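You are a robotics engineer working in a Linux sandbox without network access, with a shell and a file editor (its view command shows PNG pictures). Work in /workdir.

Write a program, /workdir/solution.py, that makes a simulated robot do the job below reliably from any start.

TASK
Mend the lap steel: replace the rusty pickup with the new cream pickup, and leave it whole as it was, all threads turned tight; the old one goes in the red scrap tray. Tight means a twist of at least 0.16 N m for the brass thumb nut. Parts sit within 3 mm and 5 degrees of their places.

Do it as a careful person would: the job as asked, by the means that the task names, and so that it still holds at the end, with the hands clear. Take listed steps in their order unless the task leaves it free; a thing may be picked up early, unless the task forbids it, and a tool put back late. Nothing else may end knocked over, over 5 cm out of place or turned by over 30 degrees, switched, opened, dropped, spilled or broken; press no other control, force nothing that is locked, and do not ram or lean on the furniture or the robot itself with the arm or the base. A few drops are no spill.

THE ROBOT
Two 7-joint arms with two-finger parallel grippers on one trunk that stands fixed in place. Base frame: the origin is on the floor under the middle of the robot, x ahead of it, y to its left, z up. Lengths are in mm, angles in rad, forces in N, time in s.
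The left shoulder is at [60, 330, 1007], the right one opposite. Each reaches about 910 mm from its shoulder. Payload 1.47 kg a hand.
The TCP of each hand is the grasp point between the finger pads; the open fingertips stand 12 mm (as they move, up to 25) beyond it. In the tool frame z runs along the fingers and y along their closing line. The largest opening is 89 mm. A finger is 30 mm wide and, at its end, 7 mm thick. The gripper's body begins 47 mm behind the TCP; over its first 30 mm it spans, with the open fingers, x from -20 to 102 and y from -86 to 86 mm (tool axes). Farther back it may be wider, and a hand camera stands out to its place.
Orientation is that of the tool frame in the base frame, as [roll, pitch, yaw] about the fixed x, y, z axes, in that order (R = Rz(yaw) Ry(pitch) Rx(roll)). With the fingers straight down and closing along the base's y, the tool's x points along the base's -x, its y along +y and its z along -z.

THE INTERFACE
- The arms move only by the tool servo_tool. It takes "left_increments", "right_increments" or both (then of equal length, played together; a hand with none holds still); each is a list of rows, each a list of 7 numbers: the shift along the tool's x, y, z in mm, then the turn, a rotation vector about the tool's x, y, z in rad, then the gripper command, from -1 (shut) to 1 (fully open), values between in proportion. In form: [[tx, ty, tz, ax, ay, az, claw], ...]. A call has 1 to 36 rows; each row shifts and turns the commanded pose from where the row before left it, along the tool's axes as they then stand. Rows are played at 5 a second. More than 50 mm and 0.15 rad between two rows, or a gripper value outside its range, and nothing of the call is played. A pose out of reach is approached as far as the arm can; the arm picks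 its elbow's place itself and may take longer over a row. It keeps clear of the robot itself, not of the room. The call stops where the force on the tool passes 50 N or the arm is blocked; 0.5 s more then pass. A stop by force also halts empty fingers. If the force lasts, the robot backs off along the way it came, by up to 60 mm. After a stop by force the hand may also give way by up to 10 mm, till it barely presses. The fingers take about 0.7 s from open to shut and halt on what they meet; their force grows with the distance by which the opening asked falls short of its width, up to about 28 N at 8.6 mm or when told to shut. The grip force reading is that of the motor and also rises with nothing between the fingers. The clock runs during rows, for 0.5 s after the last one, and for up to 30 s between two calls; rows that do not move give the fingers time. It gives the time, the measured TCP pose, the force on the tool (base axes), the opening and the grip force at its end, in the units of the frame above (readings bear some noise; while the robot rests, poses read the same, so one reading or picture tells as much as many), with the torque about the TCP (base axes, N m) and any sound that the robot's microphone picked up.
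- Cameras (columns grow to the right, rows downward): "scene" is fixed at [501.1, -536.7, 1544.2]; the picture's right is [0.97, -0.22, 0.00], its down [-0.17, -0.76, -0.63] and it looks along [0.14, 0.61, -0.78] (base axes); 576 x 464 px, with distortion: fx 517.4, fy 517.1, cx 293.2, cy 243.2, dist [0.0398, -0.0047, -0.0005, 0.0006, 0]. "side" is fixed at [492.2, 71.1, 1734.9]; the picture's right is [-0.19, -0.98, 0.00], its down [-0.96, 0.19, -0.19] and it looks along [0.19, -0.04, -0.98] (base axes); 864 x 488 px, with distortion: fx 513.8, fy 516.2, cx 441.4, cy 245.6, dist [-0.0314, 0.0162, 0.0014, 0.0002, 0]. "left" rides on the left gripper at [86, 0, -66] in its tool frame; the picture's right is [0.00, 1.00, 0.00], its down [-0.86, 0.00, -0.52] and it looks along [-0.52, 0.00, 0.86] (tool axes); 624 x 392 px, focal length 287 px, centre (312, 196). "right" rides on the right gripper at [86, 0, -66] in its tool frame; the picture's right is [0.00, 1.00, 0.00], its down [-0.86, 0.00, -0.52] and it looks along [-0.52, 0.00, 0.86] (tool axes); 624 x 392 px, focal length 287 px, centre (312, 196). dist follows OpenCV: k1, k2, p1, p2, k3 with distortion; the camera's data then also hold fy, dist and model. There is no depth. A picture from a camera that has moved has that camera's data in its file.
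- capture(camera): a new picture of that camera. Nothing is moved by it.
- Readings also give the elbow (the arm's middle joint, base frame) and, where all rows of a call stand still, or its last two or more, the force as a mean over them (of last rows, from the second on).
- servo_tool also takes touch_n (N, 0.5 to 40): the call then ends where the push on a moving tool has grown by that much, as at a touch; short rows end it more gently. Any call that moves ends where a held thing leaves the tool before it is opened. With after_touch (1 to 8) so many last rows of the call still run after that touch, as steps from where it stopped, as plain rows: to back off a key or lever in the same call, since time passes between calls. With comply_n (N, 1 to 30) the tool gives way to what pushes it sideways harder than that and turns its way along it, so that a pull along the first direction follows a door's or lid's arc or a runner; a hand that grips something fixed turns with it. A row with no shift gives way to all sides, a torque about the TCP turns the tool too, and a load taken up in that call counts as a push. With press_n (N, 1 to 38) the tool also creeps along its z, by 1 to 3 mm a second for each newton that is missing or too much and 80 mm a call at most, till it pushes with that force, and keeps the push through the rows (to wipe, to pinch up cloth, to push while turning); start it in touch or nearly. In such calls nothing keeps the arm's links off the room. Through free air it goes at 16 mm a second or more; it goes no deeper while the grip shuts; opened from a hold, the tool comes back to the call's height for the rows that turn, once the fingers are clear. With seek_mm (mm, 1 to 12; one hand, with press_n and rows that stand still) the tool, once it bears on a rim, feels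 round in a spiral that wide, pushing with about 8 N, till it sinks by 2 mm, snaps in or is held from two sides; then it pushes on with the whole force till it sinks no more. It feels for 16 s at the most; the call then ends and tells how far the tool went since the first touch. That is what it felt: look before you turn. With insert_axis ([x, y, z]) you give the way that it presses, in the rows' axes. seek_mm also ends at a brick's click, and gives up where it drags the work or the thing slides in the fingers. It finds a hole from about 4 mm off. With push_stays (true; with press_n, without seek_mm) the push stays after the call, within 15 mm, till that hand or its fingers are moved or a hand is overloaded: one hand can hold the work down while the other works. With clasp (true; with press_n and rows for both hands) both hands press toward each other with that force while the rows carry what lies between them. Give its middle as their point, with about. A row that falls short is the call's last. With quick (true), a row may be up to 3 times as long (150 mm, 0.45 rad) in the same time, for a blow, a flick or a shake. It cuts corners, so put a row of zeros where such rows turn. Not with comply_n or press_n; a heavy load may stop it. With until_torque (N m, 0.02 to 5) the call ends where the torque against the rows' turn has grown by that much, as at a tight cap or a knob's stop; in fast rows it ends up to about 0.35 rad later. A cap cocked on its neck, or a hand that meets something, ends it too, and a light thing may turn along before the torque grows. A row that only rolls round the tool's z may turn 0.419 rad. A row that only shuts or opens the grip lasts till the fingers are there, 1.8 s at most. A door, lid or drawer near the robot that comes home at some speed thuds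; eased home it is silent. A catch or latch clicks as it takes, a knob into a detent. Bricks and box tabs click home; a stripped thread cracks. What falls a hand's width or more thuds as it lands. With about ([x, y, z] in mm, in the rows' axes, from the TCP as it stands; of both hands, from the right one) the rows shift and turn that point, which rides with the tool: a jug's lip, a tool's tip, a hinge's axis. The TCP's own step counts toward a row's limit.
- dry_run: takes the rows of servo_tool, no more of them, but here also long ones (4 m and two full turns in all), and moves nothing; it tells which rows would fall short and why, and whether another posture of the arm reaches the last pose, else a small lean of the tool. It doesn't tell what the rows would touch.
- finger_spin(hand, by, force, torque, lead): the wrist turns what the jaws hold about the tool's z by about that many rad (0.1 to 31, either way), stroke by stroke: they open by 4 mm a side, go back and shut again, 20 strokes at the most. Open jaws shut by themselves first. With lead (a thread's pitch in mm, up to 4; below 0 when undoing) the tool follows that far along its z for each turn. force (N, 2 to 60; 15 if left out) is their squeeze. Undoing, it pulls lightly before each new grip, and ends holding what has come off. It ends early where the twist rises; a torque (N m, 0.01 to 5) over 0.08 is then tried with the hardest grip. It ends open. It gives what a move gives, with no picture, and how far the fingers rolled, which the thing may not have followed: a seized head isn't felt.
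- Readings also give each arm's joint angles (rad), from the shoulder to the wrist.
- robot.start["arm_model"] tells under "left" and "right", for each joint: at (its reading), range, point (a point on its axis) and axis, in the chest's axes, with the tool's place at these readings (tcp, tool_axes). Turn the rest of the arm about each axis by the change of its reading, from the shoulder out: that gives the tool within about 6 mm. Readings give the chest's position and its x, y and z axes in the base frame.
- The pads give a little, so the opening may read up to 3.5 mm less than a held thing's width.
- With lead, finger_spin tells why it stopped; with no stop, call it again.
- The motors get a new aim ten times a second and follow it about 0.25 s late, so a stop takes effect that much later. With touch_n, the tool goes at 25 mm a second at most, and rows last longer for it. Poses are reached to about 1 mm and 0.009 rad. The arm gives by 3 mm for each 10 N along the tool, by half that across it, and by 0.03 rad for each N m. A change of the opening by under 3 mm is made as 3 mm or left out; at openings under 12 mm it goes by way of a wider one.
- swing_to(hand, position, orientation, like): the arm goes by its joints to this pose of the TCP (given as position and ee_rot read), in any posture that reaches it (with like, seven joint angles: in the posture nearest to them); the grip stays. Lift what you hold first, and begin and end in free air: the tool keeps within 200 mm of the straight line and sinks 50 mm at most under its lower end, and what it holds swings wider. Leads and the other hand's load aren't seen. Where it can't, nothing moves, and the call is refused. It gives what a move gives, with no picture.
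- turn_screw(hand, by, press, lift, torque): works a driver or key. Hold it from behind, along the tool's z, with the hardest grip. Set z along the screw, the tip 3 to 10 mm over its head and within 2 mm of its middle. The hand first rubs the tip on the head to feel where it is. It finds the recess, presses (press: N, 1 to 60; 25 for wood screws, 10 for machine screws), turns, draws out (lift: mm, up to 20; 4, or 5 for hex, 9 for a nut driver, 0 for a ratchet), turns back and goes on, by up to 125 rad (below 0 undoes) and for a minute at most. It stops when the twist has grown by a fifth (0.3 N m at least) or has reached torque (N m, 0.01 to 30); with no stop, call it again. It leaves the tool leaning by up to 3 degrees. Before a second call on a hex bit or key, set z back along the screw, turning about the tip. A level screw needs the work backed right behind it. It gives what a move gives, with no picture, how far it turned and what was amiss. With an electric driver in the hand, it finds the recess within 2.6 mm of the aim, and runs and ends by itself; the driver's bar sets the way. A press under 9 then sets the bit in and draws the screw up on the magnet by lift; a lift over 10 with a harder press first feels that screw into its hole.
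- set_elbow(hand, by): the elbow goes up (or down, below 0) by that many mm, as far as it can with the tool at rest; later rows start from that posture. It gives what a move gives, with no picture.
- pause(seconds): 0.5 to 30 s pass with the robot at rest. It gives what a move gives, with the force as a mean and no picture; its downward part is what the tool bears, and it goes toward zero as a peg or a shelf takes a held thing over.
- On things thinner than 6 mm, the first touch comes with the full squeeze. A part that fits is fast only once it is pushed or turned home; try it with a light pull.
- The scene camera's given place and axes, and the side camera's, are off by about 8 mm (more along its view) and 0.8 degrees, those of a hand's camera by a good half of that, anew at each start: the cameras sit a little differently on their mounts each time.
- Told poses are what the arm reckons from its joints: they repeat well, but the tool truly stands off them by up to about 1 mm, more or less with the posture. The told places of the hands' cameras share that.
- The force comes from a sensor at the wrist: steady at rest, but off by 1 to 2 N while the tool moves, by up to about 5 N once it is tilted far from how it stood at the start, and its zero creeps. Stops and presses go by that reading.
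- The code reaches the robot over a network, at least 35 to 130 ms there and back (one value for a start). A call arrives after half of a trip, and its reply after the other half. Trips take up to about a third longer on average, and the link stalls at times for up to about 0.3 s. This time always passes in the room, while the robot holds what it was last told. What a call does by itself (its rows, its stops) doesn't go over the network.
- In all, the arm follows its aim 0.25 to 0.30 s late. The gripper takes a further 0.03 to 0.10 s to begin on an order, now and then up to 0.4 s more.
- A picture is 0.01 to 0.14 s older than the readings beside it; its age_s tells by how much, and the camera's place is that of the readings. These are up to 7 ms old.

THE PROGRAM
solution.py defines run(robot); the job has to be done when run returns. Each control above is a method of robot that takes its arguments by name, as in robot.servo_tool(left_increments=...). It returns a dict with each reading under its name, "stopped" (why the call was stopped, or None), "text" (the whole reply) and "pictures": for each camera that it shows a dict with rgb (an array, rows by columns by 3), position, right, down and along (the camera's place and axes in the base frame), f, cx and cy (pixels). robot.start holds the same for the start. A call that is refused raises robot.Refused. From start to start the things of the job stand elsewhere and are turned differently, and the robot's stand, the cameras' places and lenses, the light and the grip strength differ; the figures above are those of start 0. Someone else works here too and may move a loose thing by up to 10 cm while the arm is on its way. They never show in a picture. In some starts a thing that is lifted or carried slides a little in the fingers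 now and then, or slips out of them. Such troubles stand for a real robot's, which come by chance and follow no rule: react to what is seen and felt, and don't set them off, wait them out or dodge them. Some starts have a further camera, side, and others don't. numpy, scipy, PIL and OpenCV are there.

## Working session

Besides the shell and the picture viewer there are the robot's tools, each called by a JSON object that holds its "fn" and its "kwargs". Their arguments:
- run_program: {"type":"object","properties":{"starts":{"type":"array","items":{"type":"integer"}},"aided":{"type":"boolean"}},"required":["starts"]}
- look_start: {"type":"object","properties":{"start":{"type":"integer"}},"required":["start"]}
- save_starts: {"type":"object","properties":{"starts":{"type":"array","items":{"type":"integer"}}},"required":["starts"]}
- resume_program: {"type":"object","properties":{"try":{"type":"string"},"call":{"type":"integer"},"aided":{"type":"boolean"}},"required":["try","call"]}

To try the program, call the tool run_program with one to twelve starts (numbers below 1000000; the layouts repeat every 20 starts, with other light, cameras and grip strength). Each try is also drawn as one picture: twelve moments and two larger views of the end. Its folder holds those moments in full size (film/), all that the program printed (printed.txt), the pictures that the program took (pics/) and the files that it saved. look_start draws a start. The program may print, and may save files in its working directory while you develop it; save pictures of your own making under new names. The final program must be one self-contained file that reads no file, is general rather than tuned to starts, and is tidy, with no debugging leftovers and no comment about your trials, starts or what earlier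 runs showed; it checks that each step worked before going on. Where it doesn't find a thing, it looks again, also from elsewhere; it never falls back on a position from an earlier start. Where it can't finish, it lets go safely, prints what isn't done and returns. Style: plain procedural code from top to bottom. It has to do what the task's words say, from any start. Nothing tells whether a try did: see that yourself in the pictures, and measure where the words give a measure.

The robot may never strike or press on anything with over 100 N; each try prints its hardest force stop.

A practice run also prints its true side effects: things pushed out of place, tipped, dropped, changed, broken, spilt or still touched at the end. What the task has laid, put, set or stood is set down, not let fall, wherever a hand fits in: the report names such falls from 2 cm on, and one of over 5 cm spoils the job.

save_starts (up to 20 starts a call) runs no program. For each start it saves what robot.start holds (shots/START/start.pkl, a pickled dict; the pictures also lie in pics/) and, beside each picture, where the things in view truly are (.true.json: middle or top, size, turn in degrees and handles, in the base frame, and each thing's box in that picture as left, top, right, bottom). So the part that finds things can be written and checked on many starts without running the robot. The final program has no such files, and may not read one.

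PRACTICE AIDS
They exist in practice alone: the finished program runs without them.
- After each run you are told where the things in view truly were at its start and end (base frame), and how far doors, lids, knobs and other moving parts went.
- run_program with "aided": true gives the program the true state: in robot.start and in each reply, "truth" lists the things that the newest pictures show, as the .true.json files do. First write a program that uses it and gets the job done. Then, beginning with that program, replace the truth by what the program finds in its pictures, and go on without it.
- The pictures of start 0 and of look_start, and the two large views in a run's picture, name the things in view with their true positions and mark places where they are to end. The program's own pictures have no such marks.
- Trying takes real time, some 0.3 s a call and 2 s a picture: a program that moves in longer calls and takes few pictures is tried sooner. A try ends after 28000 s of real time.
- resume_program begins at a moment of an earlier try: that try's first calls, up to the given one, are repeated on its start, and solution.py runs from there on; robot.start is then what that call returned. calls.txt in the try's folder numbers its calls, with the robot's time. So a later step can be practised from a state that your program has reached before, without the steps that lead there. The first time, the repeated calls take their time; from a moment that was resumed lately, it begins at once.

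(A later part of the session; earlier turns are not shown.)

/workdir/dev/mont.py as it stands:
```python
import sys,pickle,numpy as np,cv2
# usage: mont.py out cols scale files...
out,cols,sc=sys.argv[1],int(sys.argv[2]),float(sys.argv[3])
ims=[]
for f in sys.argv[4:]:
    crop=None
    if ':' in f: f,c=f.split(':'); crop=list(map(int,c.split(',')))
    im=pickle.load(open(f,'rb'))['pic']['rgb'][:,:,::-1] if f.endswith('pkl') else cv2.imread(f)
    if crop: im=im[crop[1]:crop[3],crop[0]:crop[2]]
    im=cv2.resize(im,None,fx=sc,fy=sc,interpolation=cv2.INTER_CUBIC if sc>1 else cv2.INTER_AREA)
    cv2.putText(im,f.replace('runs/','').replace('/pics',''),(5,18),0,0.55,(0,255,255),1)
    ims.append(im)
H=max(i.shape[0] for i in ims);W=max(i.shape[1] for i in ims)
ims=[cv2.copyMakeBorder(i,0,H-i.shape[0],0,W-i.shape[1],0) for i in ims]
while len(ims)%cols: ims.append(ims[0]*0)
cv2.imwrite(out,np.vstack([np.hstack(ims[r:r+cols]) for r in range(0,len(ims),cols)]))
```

View /workdir/v/m1.png

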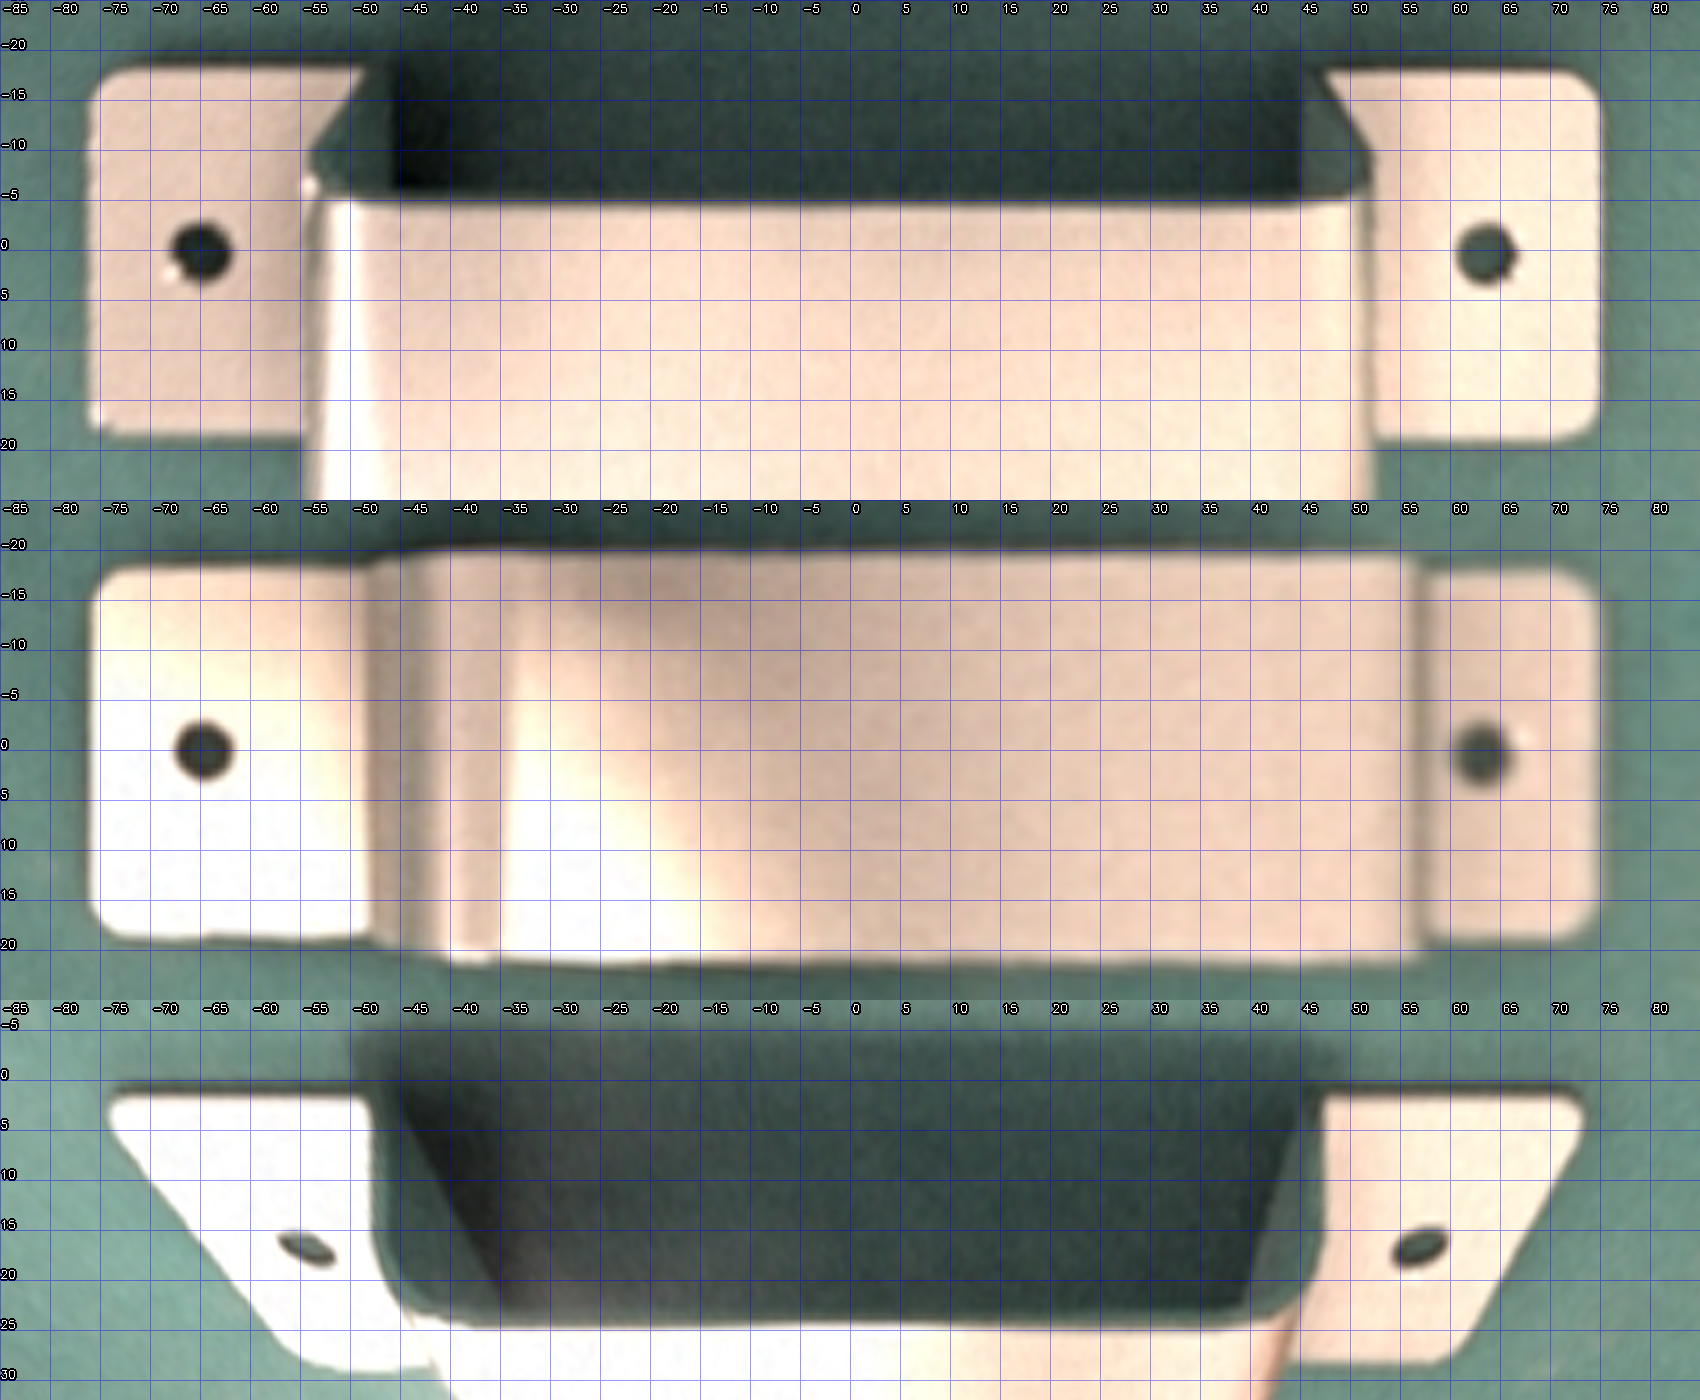

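View /workdir/v/m2.png

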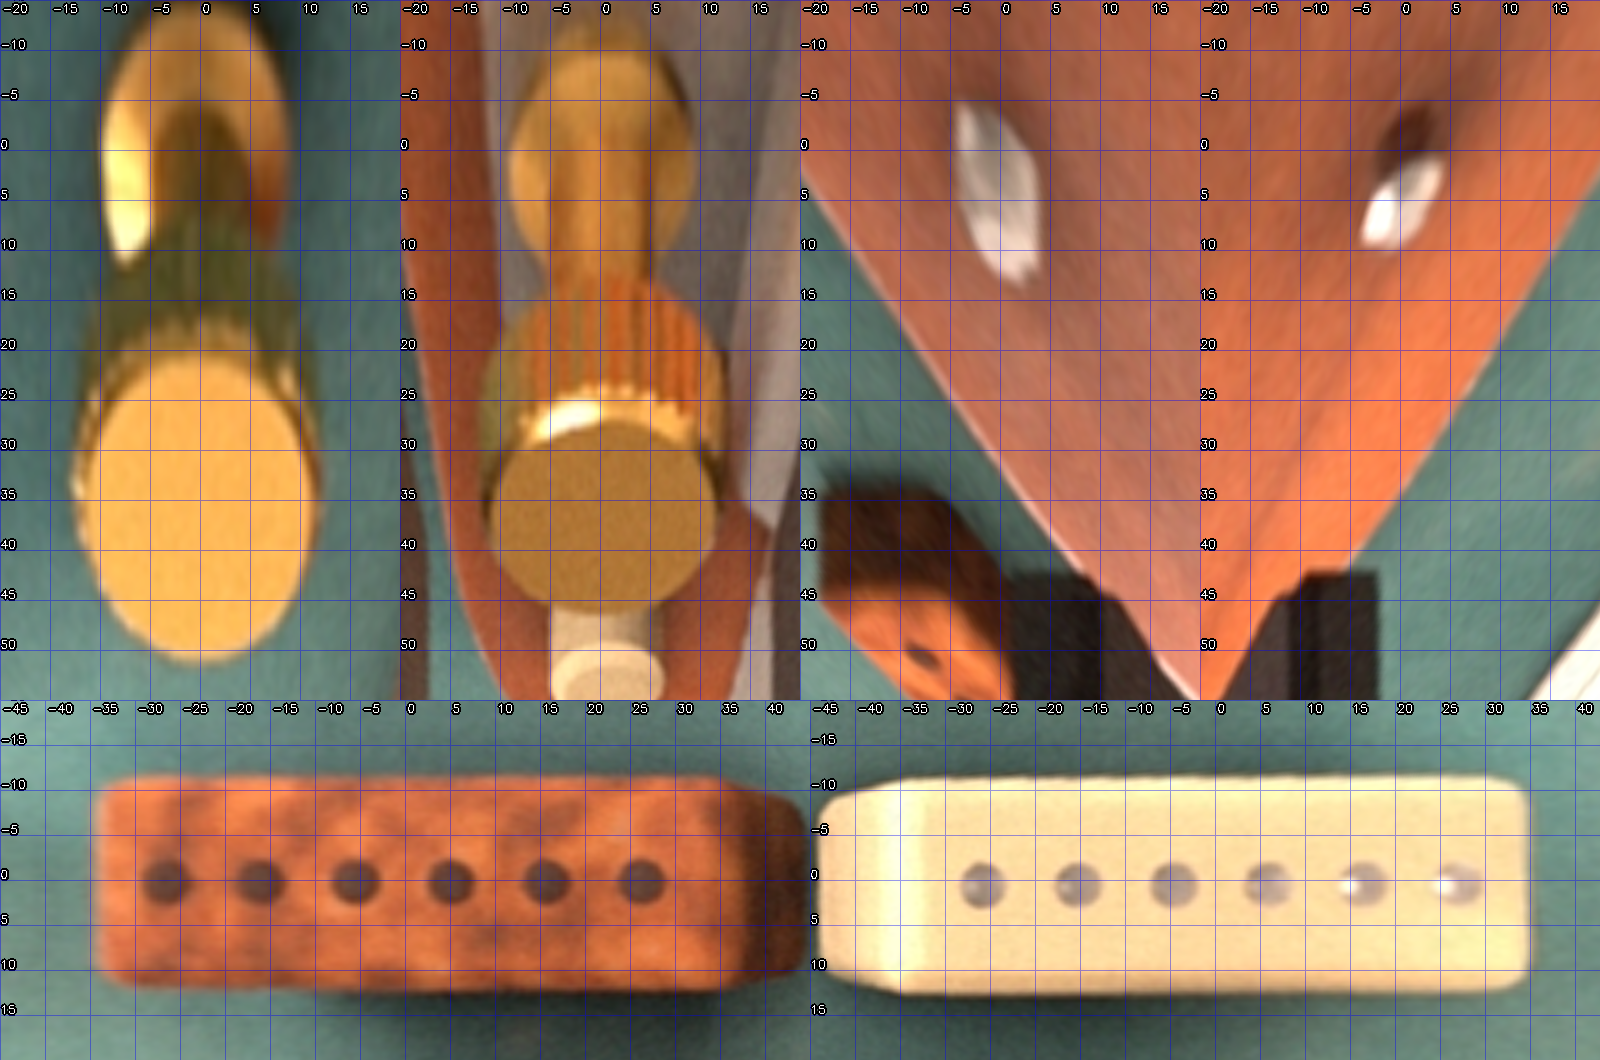

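```bash
cd /workdir; cat > dev/mo.py <<'E'
import numpy as np, cv2, pickle
from scipy.spatial.transform import Rotation as Rot
np.set_printoptions(precision=2, suppress=True, linewidth=170)
S={'aim':{}, 'jaw':{}}
UP=np.array([0,0,1.])
def begin(robot):
    S['robot']=robot; S['r']=robot.start
    if 'left_position' not in robot.start: S['r']=robot.pause(seconds=0.5)
    for h in ('left','right'):
        S['aim'][h]=pose(h); S['jaw'][h]=89 if S['r'][h+'_gripper_force']<5 else 0
        if 0<S['jaw'][h]: S['jaw'][h]=S['r'][h+'_opening']
def pose(h):
    r=S['r']; return np.array(r[h+'_position'],float), Rot.from_euler('xyz',r[h+'_ee_rot']).as_matrix()
def rz(a): return Rot.from_euler('z',a).as_matrix()
def down(yaw=0,tilt=0):
    return rz(np.radians(yaw))@np.diag([-1.,1,-1])@Rot.from_euler('y',tilt,degrees=True).as_matrix()
def extra(r): return {k:v for k,v in r.items() if not k.startswith(('left_','right_','text','truth','pictures','chest','left joints','right joints','stopped'))}
def show(h,tag=''):
    r=S['r']
    print(tag,'p',r[h+'_position'],'rot',r[h+'_ee_rot'],'F',r[h+'_ft_force'],'M',r[h+'_moment'],'op',r[h+'_opening'],r[h+'_gripper_force'],(r.get('stopped') or '')[:140],extra(r))
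def go(h,p=None,R=None,jaw=None,step=40,still=0,quiet=False,**k):
    p0,R0=S['aim'][h]
    p=p0 if p is None else np.array(p,float); R=R0 if R is None else R
    if jaw is not None: S['jaw'][h]=jaw
    c=float(np.clip(S['jaw'][h]/44.5-1,-1,1))
    D=R0.T@R; roll=np.arctan2(D[1,0]-D[0,1],D[0,0]+D[1,1])
    j=S['r'][h+'_joint angles'][6]; s=-1 if h=='left' else 1
    if abs(roll)>0.3: roll=min((roll+2*np.pi*k for k in (-1,0,1)),key=lambda a:abs(j+s*a))
    lean=Rot.from_matrix(D@rz(-roll)).as_rotvec()
    n=int(max(1,np.ceil(np.linalg.norm(p-p0)/step),np.ceil((abs(roll)+np.linalg.norm(lean))/0.14)))
    rows=[];Ra=R0
    for i in range(1,n+1):
        Rb=R0@Rot.from_rotvec(lean*i/n).as_matrix()@rz(roll*i/n)
        rows.append([*map(float,Ra.T@(p-p0)/n),*map(float,Rot.from_matrix(Ra.T@Rb).as_rotvec()),c]); Ra=Rb
    rows+=[[0,0,0,0,0,0,c]]*still
    for i in range(0,len(rows),36):
        r=S['r']=S['robot'].servo_tool(**{h+'_increments':rows[i:i+36]},**k)
        if r['stopped']: break
    pm,Rm=pose(h)
    if r['stopped'] and np.linalg.norm(p-p0)>0:
        d=(p-p0)/np.linalg.norm(p-p0); p=p0+d*((pm-p0)@d)
    e=Rot.from_matrix(Rm@R.T).as_rotvec()
    if np.linalg.norm(pm-p)>2.5 or np.linalg.norm(e)>0.025 or 'press_n' in k: S['aim'][h]=pm,Rm
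    else: S['aim'][h]=p+0.3*(pm-p),Rot.from_rotvec(0.3*e).as_matrix()@R
    if not quiet: show(h,'go %s'%p)
    return r
def up(h,d,**k): return go(h,S['aim'][h][0]+d*UP,**k)
def grip(h,mm): return go(h,jaw=mm,still=4)
def spin(h,**k):
    r=S['r']=S['robot'].finger_spin(hand=h,**k); S['aim'][h]=pose(h); show(h,'spin')
    S['jaw'][h]=0 if r[h+'_gripper_force']>5 else r[h+'_opening']
    return r
def truth(r): return {t['name']:t for t in r.get('truth',[])}
def tr(name,cam='scene'):
    t=truth(S['robot'].capture(camera=cam)).get(name); print('   TRUE',t and (t['name'],t['centre'],t['yaw'],t['tilt'],t['foot_top_z'])); return t
def snap(cam,name=None):
    r=S['robot'].capture(camera=cam)
    pic=r['pictures'][cam]
    if name: pickle.dump({'pic':pic,'truth':r.get('truth'),'r':{k:v for k,v in S['r'].items() if k not in('pictures',)},'hand':cam},open(name+'.pkl','wb'))
    return pic
E
cat > dev/e7.py <<'E'
def near(a,c=180): return (a-c+90)%180-90+c
def run(robot):
    begin(robot); T=truth(robot.start); h='left'
    G=np.array(T['chrome hand rest']['centre']); G[2]=0
    N=G+[-64,0,0]
    go(h,N+[0,0,900],down(90)); snap(h,'c0')
    go(h,N+[0,0,900],down(180)); snap(h,'c1')
    go(h,N+[0,0,900],down(270)); snap(h,'c2')
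    go(h,N+[0,0,865],down(180),jaw=40); snap(h,'c3')
    go(h,N+[0,0,834],step=8,touch_n=5)
    for i in range(5):
        r=spin(h,by=-31,lead=-1.0,force=25)
        if r['stopped']: break
    up(h,15,step=5); snap(h,'c4')
    P1=G+[-110,110,0]; P2=G+[-60,180,0]
    go(h,P1+[0,0,860],down(180)); go(h,P1+[0,0,798]); go(h,P1+[0,0,785],step=2,touch_n=3); grip(h,45); up(h,60); snap(h,'c5')
    L=down(180,8)
    go(h,G+[0,0,860],L,jaw=52); snap(h,'c6')
    go(h,G+[0,0,821],step=8,touch_n=5); grip(h,0); snap(h,'c7'); up(h,14,step=3); up(h,10); snap(h,'c8')
    go(h,P2+[0,0,845]); go(h,P2+[0,0,786]); go(h,P2+[0,0,770],step=2,touch_n=3); grip(h,52); up(h,60); snap(h,'c9')
    go(h,G+[0,0,850],L,jaw=40); snap(h,'c10')
    go(h,G+[0,0,809],step=8,touch_n=5); grip(h,0); snap(h,'c11'); up(h,14,step=3); up(h,20); snap(h,'c12')
    P3=np.array([580,0,0.])
    go(h,P3+[0,0,845]); go(h,P3+[0,0,783]); go(h,P3+[0,0,770],step=2,touch_n=3); grip(h,45); up(h,60); snap(h,'c13')
    t=tr('new cream pickup'); C=np.array(t['centre']); yaw=near(t['yaw']+90)
    go(h,[C[0],C[1],840],down(yaw,8),jaw=42); snap(h,'c14')
    go(h,[C[0],C[1],776],step=8,touch_n=5); grip(h,0); snap(h,'c15')
    up(h,70); go(h,G+[0,0,840],L); snap(h,'c16'); tr('new cream pickup')
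    go(h,G+[0,0,824]); snap(h,'c17'); tr('new cream pickup')
    go(h,G+[0,0,803],step=1.5,touch_n=6); tr('new cream pickup')
E
cat dev/mo.py dev/e7.py > solution.py
```

```text
(no output)
```

{"fn": "run_program", "kwargs": {"starts": [18], "aided": true}}

```text
start 18: the program ran to its end; ended at 265 s after 63 calls; force stops 0; side effects: ls body is still touched; ls pickup is still touched; picture: runs/008_start18/film.png
truly, at the start (base frame, mm): new cream pickup middle [586.0, -62.0, 751.0], turned 150.0 degrees; chrome hand rest middle [735.0, 100.0, 794.0], turned -90.0 degrees; brass thumb nut middle [671.0, 100.0, 803.0], turned -90.0 degrees; rusty pickup middle [735.0, 100.0, 783.0], turned -90.0 degrees; scrap top [595.0, -300.0, 744.0], turned -90.0 degrees; red scrap tray middle [595.0, -300.0, 755.0], turned -90.0 degrees
truly, at the end (base frame, mm): new cream pickup middle [735.0, 100.0, 784.0], turned 90.0 degrees; chrome hand rest middle [675.0, 281.0, 752.0], turned -90.0 degrees; brass thumb nut middle [624.0, 210.0, 759.0], turned -91.0 degrees; rusty pickup middle [580.0, 0.0, 751.0], turned -90.0 degrees; scrap top [595.0, -300.0, 744.0], turned -90.0 degrees; lap steel guitar middle [735.0, -181.0, 768.0], turned -90.0 degrees; leaflet middle [958.0, -14.0, 873.0], turned -84.0 degrees; red scrap tray middle [595.0, -300.0, 755.0], turned -90.0 degrees
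.0] F [-0.3, 0.1, -1.0] M [-0.01, -0.05, -0.01] op 24.0 28.6  {'t': 239.0}
go [734.87 100.01 843.13] p [735.0, 100.0, 842.4] rot [3.14, -0.142, 0.0] F [-0.2, -0.1, -1.2] M [0.02, -0.04, 0.0] op 24.0 27.5  {'t': 239.9}
go [580.   0. 845.] p [580.3, -0.0, 844.8] rot [3.14, -0.138, 0.0] F [-0.3, 0.0, -0.7] M [0.01, -0.04, -0.01] op 24.0 28.0  {'t': 241.9}
go [580.   0. 783.] p [580.6, -0.6, 783.8] rot [3.14, -0.143, 0.002] F [-0.3, 0.3, -0.4] M [-0.03, -0.04, -0.01] op 24.0 27.6  {'t': 243.0}
go [580.1  -0.1 777.2] p [580.0, -0.2, 777.2] rot [-3.142, -0.143, 0.002] F [0.0, -0.4, 0.0] M [0.04, -0.06, 0.0] op 24.0 28.1 stopped in row 5 (left hand): the force on the tool changed by as much as was asked; the commanded pose now lies on the row's line, as far a {'t': 244.7}
go [580.07  -0.13 777.2 ] p [580.0, -0.2, 777.2] rot [-3.142, -0.143, 0.002] F [-0.2, 0.0, -0.2] M [0.01, -0.03, 0.01] op 45.2 0.1  {'t': 246.6}
go [580.05  -0.15 837.2 ] p [579.9, 0.1, 836.5] rot [-3.142, -0.141, 0.002] F [-0.5, 0.4, -0.7] M [-0.04, -0.07, -0.01] op 45.2 0.1  {'t': 247.7}
   TRUE ('new cream pickup', [585.0, -67.0, 751.0], 149.0, 0, [740.0, 762.0])
go [585. -67. 840.] p [584.9, -67.0, 841.2] rot [3.138, -0.141, 1.028] F [-0.3, 0.2, -0.3] M [-0.03, -0.05, -0.01] op 42.5 0.0  {'t': 250.5}
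go [585. -67. 776.] p [584.9, -67.4, 776.1] rot [3.138, -0.14, 1.026] F [-0.1, 0.4, 0.0] M [-0.05, -0.01, -0.01] op 42.5 0.0  {'t': 253.9}
go [584.97 -67.12 776.03] p [584.9, -67.4, 776.2] rot [3.138, -0.14, 1.026] F [-0.2, 0.3, 0.1] M [-0.03, -0.01, 0.0] op 24.0 27.6  {'t': 255.8}
go [584.95 -67.2  846.08] p [585.4, -67.1, 846.8] rot [3.138, -0.14, 1.026] F [0.1, 0.1, -0.6] M [-0.01, 0.0, 0.0] op 24.0 28.0  {'t': 257.3}
go [735. 100. 840.] p [734.9, 100.1, 839.6] rot [3.135, -0.14, 0.003] F [0.3, -0.3, -0.3] M [0.04, 0.06, 0.0] op 24.0 27.7  {'t': 259.7}
   TRUE ('new cream pickup', [735.0, 101.0, 814.0], 90.0, 0, [803.0, 825.0])
go [735. 100. 824.] p [735.0, 100.6, 822.9] rot [3.136, -0.14, 0.005] F [-0.1, 0.1, -1.2] M [-0.01, -0.01, 0.0] op 24.0 27.9  {'t': 261.1}
   TRUE ('new cream pickup', [735.0, 101.0, 798.0], 90.0, 0, [787.0, 809.0])
go [735.   100.05 809.1 ] p [735.5, 100.1, 809.1] rot [3.14, -0.138, 0.005] F [0.3, 0.0, 0.7] M [0.0, 0.02, -0.01] op 24.0 27.9 stopped in row 14 (left hand): the force on the tool changed by as much as was asked; the commanded pose now lies on the row's line, as far  {'t': 264.9}
   TRUE ('new cream pickup', [735.0, 100.0, 784.0], 90.0, 0, [773.0, 795.0])
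```

```bash
cd /workdir; R=$(ls -d runs/* | tail -1); echo $R; cat $R/printed.txt | cut -c1-260; python3 dev/mont.py v/m1.png 4 0.75 $R/c{0,1,2,3,4,5,6,7,8,9,10,11,12,14,15,16}.pkl; tail -12 $R/calls.txt
```

```text
runs/008_start18
go [671. 100. 900.] p [671.7, 101.6, 900.4] rot [-3.138, 0.002, -1.571] F [0.0, 0.1, 0.3] M [-0.03, -0.02, 0.0] op 88.8 0.0  {'t': 3.1}
go [671. 100. 900.] p [670.8, 100.6, 899.0] rot [-3.14, 0.0, 0.002] F [-0.2, 0.0, 0.0] M [0.01, -0.03, -0.01] op 88.8 0.2  {'t': 6.4}
go [671. 100. 900.] p [671.2, 101.1, 899.1] rot [-3.138, -0.002, 1.576] F [0.1, 0.2, 0.1] M [-0.03, 0.0, -0.01] op 88.8 0.0  {'t': 9.7}
go [671. 100. 865.] p [671.1, 100.2, 864.4] rot [-3.14, 0.0, -0.002] F [-0.1, -0.1, 0.1] M [0.01, -0.02, 0.0] op 40.0 0.1  {'t': 13.0}
go [671. 100. 834.] p [671.2, 100.9, 833.7] rot [-3.14, 0.002, 0.0] F [-0.2, 0.0, 0.3] M [-0.01, -0.03, 0.0] op 40.0 0.1  {'t': 15.0}
spin p [670.2, 99.6, 837.4] rot [3.138, 0.007, 2.786] F [-0.3, 0.0, -0.1] M [-0.01, -0.04, 0.0] op 35.5 0.1  {'t': 80.9, 'fingers rolled': -15.359, 'strokes': 6}
spin p [670.8, 99.6, 840.2] rot [3.135, -0.007, 2.609] F [-0.4, -0.1, 0.0] M [0.01, -0.07, -0.01] op 35.5 0.1  {'t': 155.5, 'fingers rolled': -15.533, 'strokes': 6}
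spin p [671.0, 100.0, 846.5] rot [3.14, -0.016, 2.606] F [-0.4, 0.1, -0.7] M [0.0, -0.06, -0.01] op 24.0 27.9 it has come off its thread and is still held {'t': 200.3, 'fingers rolled': -9.425, 'strokes': 4}
go [671.  100.  861.5] p [670.8, 100.2, 861.7] rot [3.14, -0.016, 2.606] F [-0.6, 0.1, -0.8] M [0.01, -0.09, 0.0] op 24.0 27.9  {'t': 201.6}
go [625. 210. 860.] p [624.3, 209.6, 860.3] rot [3.14, -0.001, 0.002] F [0.3, 0.1, -0.4] M [-0.01, 0.02, 0.0] op 24.0 27.5  {'t': 206.3}
go [625. 210. 798.] p [624.8, 209.9, 797.9] rot [3.14, -0.004, 0.005] F [0.0, -0.1, -0.1] M [0.02, -0.01, 0.0] op 24.0 28.1  {'t': 207.4}
go [624.97 209.99 791.4 ] p [624.8, 209.8, 791.4] rot [-3.142, -0.004, 0.005] F [0.2, 0.0, 0.3] M [0.01, -0.04, 0.0] op 24.0 28.1 stopped in row 5 (left hand): the force on the tool changed by as much as was asked; the commanded pose now lies on the row's line
go [624.92 209.93 791.4 ] p [624.8, 209.8, 791.3] rot [-3.142, -0.004, 0.005] F [-0.2, 0.0, 0.2] M [0.01, -0.03, 0.0] op 44.8 0.1  {'t': 211.2}
go [624.88 209.89 851.37] p [624.9, 209.6, 851.2] rot [-3.142, -0.004, 0.005] F [-0.2, 0.2, 0.0] M [-0.02, -0.03, 0.0] op 44.8 0.1  {'t': 212.5}
go [735. 100. 860.] p [734.6, 99.8, 859.7] rot [-3.14, -0.135, -0.002] F [-0.4, 0.0, 0.1] M [0.0, -0.06, -0.01] op 51.5 0.0  {'t': 214.2}
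go [735. 100. 821.] p [735.0, 99.7, 821.1] rot [-3.142, -0.136, -0.002] F [-0.4, 0.2, -0.2] M [-0.02, -0.07, -0.01] op 51.5 0.0  {'t': 216.6}
go [735.    99.91 821.03] p [734.9, 99.7, 821.4] rot [-3.142, -0.136, -0.002] F [-0.3, 0.3, 0.0] M [-0.03, -0.03, -0.01] op 35.5 28.0  {'t': 218.7}
go [734.97  99.85 835.14] p [735.6, 99.6, 834.9] rot [-3.142, -0.136, -0.002] F [-0.1, 0.0, -0.9] M [0.01, -0.02, 0.0] op 35.5 27.7  {'t': 220.6}
go [735.16  99.77 845.07] p [734.9, 99.7, 844.5] rot [-3.142, -0.135, -0.002] F [-0.2, 0.0, -1.0] M [0.0, -0.04, 0.0] op 35.5 28.2  {'t': 221.5}
go [675. 280. 845.] p [675.7, 279.5, 845.3] rot [-3.142, -0.136, -0.002] F [-0.2, 0.4, -0.7] M [-0.06, -0.04, -0.01] op 35.5 27.4  {'t': 224.1}
go [675. 280. 786.] p [674.7, 279.6, 786.3] rot [-3.142, -0.136, -0.002] F [-0.2, 0.5, -0.5] M [-0.07, -0.03, -0.01] op 35.5 28.4  {'t': 226.1}
go [674.95 279.93 779.49] p [675.1, 280.5, 779.5] rot [-3.142, -0.136, -0.002] F [-0.6, 0.5, 0.0] M [-0.04, -0.1, -0.01] op 35.5 28.1 stopped in row 6 (left hand): the force on the tool changed by as much as was asked; the commanded pose now lies on the row's 
go [674.99 280.1  779.5 ] p [675.1, 280.5, 779.6] rot [-3.142, -0.136, -0.002] F [-0.2, 0.3, 0.0] M [-0.03, -0.04, -0.01] op 52.0 0.1  {'t': 229.7}
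go [675.02 280.22 839.53] p [675.2, 280.5, 839.9] rot [3.142, -0.138, -0.002] F [-0.2, 0.4, 0.0] M [-0.06, -0.03, -0.01] op 52.0 0.1  {'t': 231.0}
go [735. 100. 850.] p [735.6, 100.8, 850.0] rot [-3.141, -0.143, 0.002] F [0.3, 1.0, 0.1] M [-0.13, 0.02, -0.02] op 40.0 0.0  {'t': 232.8}
go [735. 100. 809.] p [735.0, 100.0, 808.9] rot [3.14, -0.143, 0.0] F [0.0, 0.1, -0.1] M [-0.01, 0.0, 0.0] op 40.0 0.1  {'t': 235.3}
go [735.   100.   808.97] p [735.1, 100.2, 809.4] rot [-3.142, -0.143, -0.002] F [0.4, 1.0, 1.1] M [0.01, -0.01, -0.02] op 24.0 27.8  {'t': 237.2}
go [735.03 100.06 823.1 ] p [734.5, 99.9, 823.2] rot [3.14, -0.143, 0.0] F [-0.3, 0.1, -1.0] M [-0.01, -0.05, -0.01] op 24.0 28.6  {'t': 239.0}
go [734.87 100.01 843.13] p [735.0, 100.0, 842.4] rot [3.14, -0.142, 0.0] F [-0.2, -0.1, -1.2] M [0.02, -0.04, 0.0] op 24.0 27.5  {'t': 239.9}
go [580.   0. 845.] p [580.3, -0.0, 844.8] rot [3.14, -0.138, 0.0] F [-0.3, 0.0, -0.7] M [0.01, -0.04, -0.01] op 24.0 28.0  {'t': 241.9}
go [580.   0. 783.] p [580.6, -0.6, 783.8] rot [3.14, -0.143, 0.002] F [-0.3, 0.3, -0.4] M [-0.03, -0.04, -0.01] op 24.0 27.6  {'t': 243.0}
go [580.1  -0.1 777.2] p [580.0, -0.2, 777.2] rot [-3.142, -0.143, 0.002] F [0.0, -0.4, 0.0] M [0.04, -0.06, 0.0] op 24.0 28.1 stopped in row 5 (left hand): the force on the tool changed by as much as was asked; the commanded pose now lies on the row's line, a
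go [580.07  -0.13 777.2 ] p [580.0, -0.2, 777.2] rot [-3.142, -0.143, 0.002] F [-0.2, 0.0, -0.2] M [0.01, -0.03, 0.01] op 45.2 0.1  {'t': 246.6}
go [580.05  -0.15 837.2 ] p [579.9, 0.1, 836.5] rot [-3.142, -0.141, 0.002] F [-0.5, 0.4, -0.7] M [-0.04, -0.07, -0.01] op 45.2 0.1  {'t': 247.7}
   TRUE ('new cream pickup', [585.0, -67.0, 751.0], 149.0, 0, [740.0, 762.0])
go [585. -67. 840.] p [584.9, -67.0, 841.2] rot [3.138, -0.141, 1.028] F [-0.3, 0.2, -0.3] M [-0.03, -0.05, -0.01] op 42.5 0.0  {'t': 250.5}
go [585. -67. 776.] p [584.9, -67.4, 776.1] rot [3.138, -0.14, 1.026] F [-0.1, 0.4, 0.0] M [-0.05, -0.01, -0.01] op 42.5 0.0  {'t': 253.9}
go [584.97 -67.12 776.03] p [584.9, -67.4, 776.2] rot [3.138, -0.14, 1.026] F [-0.2, 0.3, 0.1] M [-0.03, -0.01, 0.0] op 24.0 27.6  {'t': 255.8}
go [584.95 -67.2  846.08] p [585.4, -67.1, 846.8] rot [3.138, -0.14, 1.026] F [0.1, 0.1, -0.6] M [-0.01, 0.0, 0.0] op 24.0 28.0  {'t': 257.3}
go [735. 100. 840.] p [734.9, 100.1, 839.6] rot [3.135, -0.14, 0.003] F [0.3, -0.3, -0.3] M [0.04, 0.06, 0.0] op 24.0 27.7  {'t': 259.7}
   TRUE ('new cream pickup', [735.0, 101.0, 814.0], 90.0, 0, [803.0, 825.0])
go [735. 100. 824.] p [735.0, 100.6, 822.9] rot [3.136, -0.14, 0.005] F [-0.1, 0.1, -1.2] M [-0.01, -0.01, 0.0] op 24.0 27.9  {'t': 261.1}
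   TRUE ('new cream pickup', [735.0, 101.0, 798.0], 90.0, 0, [787.0, 809.0])
go [735.   100.05 809.1 ] p [735.5, 100.1, 809.1] rot [3.14, -0.138, 0.005] F [0.3, 0.0, 0.7] M [0.0, 0.02, -0.01] op 24.0 27.9 stopped in row 14 (left hand): the force on the tool changed by as much as was asked; the commanded pose now lies on the row's line,
   TRUE ('new cream pickup', [735.0, 100.0, 784.0], 90.0, 0, [773.0, 795.0])
52 253.9 s servo_tool
53 255.8 s servo_tool
54 256.0 s capture
55 257.3 s servo_tool
56 259.7 s servo_tool
57 259.9 s capture
58 260.0 s capture
59 261.1 s servo_tool
60 261.2 s capture
61 261.4 s capture
62 264.9 s servo_tool
63 265.0 s capture
```

View /workdir/v/m1.png

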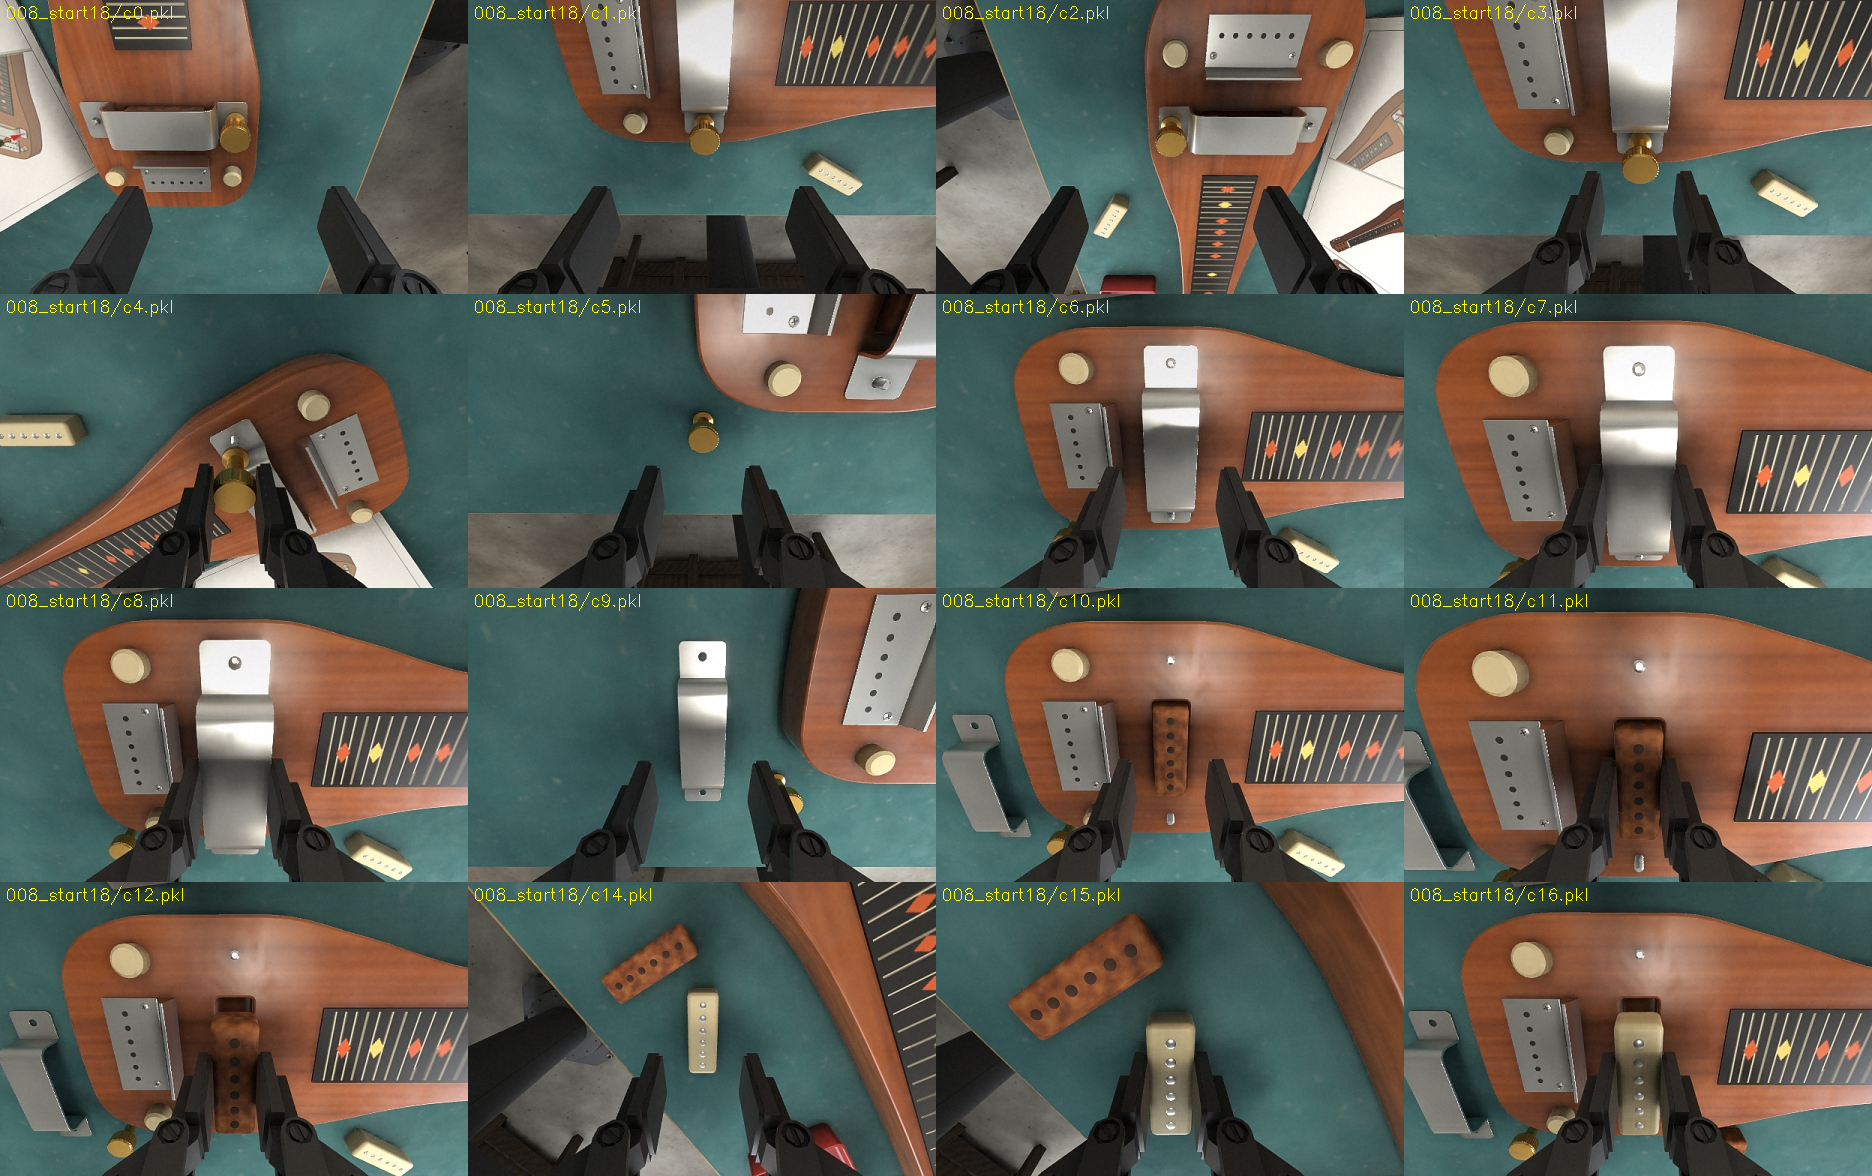

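```bash
cd /workdir; cat > dev/e8.py <<'E'
def run(robot):
    begin(robot); h='left'
    G=np.array([735,100,0.]); N=G+[-64,0,0]; L=down(180,8)
    P1=G+[-110.5,110,0]; P2=G+[-60,180.5,0]
    go(h,G+[0,0,824],L)
    for d in [(1,0),(-1.5,0),(0,1.2),(0,-2),(2.5,2)]:
        go(h,G+[*d,822],quiet=True); go(h,G+[*d,803],step=2,touch_n=6); print('      offset',d)
    r=go(h,still=4,press_n=10,seek_mm=5); print(r['text'][-300:]); tr('new cream pickup')
    grip(h,40); up(h,40); tr('new cream pickup'); snap(h,'c0')
    go(h,P2+[0,0,850],jaw=52); snap(h,'c1'); go(h,P2+[0,0,779.5],step=20); grip(h,0); up(h,70); go(h,G+[0,0,849]); snap(h,'c2'); tr('chrome hand rest')
    for d in [(0,0),(1,0),(-1.5,0),(0,1.2),(0,-2),(2,1.5)]:
        go(h,G+[*d,835],quiet=True); go(h,G+[*d,816],step=2,touch_n=6); print('      offset',d)
    tr('chrome hand rest')
    r=go(h,still=4,press_n=10,seek_mm=5); print(r['text'][-300:]); tr('chrome hand rest'); snap(h,'c3')
E
cat dev/mo.py dev/e8.py > solution.py
```

```text
(no output)
```

{"fn": "resume_program", "kwargs": {"try": "008_start18", "call": 59, "aided": true}}

```text
start 18: the program ran to its end; ended at 330 s after 41 calls; force stops 0; side effects: ls rest is still touched; picture: runs/009_start18/film.png
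truly, at the start (base frame, mm): new cream pickup middle [586.0, -62.0, 751.0], turned 150.0 degrees; chrome hand rest middle [735.0, 100.0, 794.0], turned -90.0 degrees; brass thumb nut middle [671.0, 100.0, 803.0], turned -90.0 degrees; rusty pickup middle [735.0, 100.0, 783.0], turned -90.0 degrees; scrap top [595.0, -300.0, 744.0], turned -90.0 degrees; red scrap tray middle [595.0, -300.0, 755.0], turned -90.0 degrees
truly, at the end (base frame, mm): new cream pickup middle [734.0, 100.0, 783.0], turned 90.0 degrees; chrome hand rest middle [734.0, 100.0, 795.0], turned -90.0 degrees; brass thumb nut middle [624.0, 210.0, 759.0], turned -91.0 degrees; rusty pickup middle [580.0, 0.0, 751.0], turned -90.0 degrees; scrap top [595.0, -300.0, 744.0], turned -90.0 degrees; lap steel guitar middle [734.0, -181.0, 768.0], turned -90.0 degrees; leaflet middle [958.0, -14.0, 873.0], turned -84.0 degrees; red scrap tray middle [595.0, -300.0, 755.0], turned -90.0 degrees
topped in row 8 (left hand): the force on the tool changed by as much as was asked; the commanded pose now lies on the row's line, as far a {'t': 307.1}
      offset (0, 0)
go [735.98 100.04 829.6 ] p [736.7, 100.1, 829.6] rot [3.138, -0.124, -0.005] F [0.1, -0.1, 0.1] M [0.01, -0.06, 0.0] op 36.0 27.7 stopped in row 7 (left hand): the force on the tool changed by as much as was asked; the commanded pose now lies on the row's line, as far a {'t': 310.1}
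      offset (1, 0)
go [733.5   99.96 827.8 ] p [733.5, 99.9, 827.8] rot [3.138, -0.122, -0.005] F [-0.5, 0.4, -0.9] M [-0.02, 0.0, 0.0] op 36.0 27.8 stopped in row 7 (left hand): the force on the tool changed by as much as was asked; the commanded pose now lies on the row's line, as far a {'t': 313.0}
      offset (-1.5, 0)
go [735.04 101.09 829.71] p [735.8, 100.5, 829.7] rot [3.138, -0.124, -0.005] F [-0.3, 0.3, 0.8] M [-0.02, 0.06, 0.0] op 36.0 28.0 stopped in row 7 (left hand): the force on the tool changed by as much as was asked; the commanded pose now lies on the row's line, as far a {'t': 316.8}
      offset (0, 1.2)
go [735.    98.15 829.8 ] p [735.9, 98.1, 829.8] rot [3.138, -0.126, -0.005] F [-0.5, 0.7, 1.0] M [-0.05, -0.01, -0.02] op 36.0 27.5 stopped in row 7 (left hand): the force on the tool changed by as much as was asked; the commanded pose now lies on the row's line, as far a {'t': 319.8}
      offset (0, -2)
go [736.83 101.48 829.79] p [737.4, 101.2, 829.8] rot [3.138, -0.124, -0.005] F [0.1, 0.5, 0.4] M [-0.06, 0.03, -0.02] op 36.0 27.6 stopped in row 7 (left hand): the force on the tool changed by as much as was asked; the commanded pose now lies on the row's line, as far a {'t': 322.8}
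      offset (2, 1.5)
   TRUE ('chrome hand rest', [737.0, 101.0, 803.0], -90.0, 1, [789.0, 817.0])
go [737.   101.39 829.8 ] p [733.3, 100.3, 821.5] rot [3.134, -0.147, 0.007] F [-0.7, 0.3, 0.6] M [-0.03, -0.12, -0.01] op 35.5 28.1 stopped in row 5 (left hand): it sank and bears again, or is held from two sides; the commanded pose is now the measured one {'t': 329.4, 'the left tool went since the first touch': [-4.2, -0.7, -8.3]}
3.665, -2.967]
the left tool went since the first touch: [-4.2, -0.7, -8.3]
chest position: [-0.0, 0.1, 1006.9]
chest axes: [[1.0, 0.0, 0.0], [0.0, 1.0, 0.0], [0.0, 0.0, 1.0]]
stopped in row 5 (left hand): it sank and bears again, or is held from two sides; the commanded pose is now the measured one
   TRUE ('chrome hand rest', [734.0, 100.0, 795.0], -90.0, 0, [782.0, 807.0])
```

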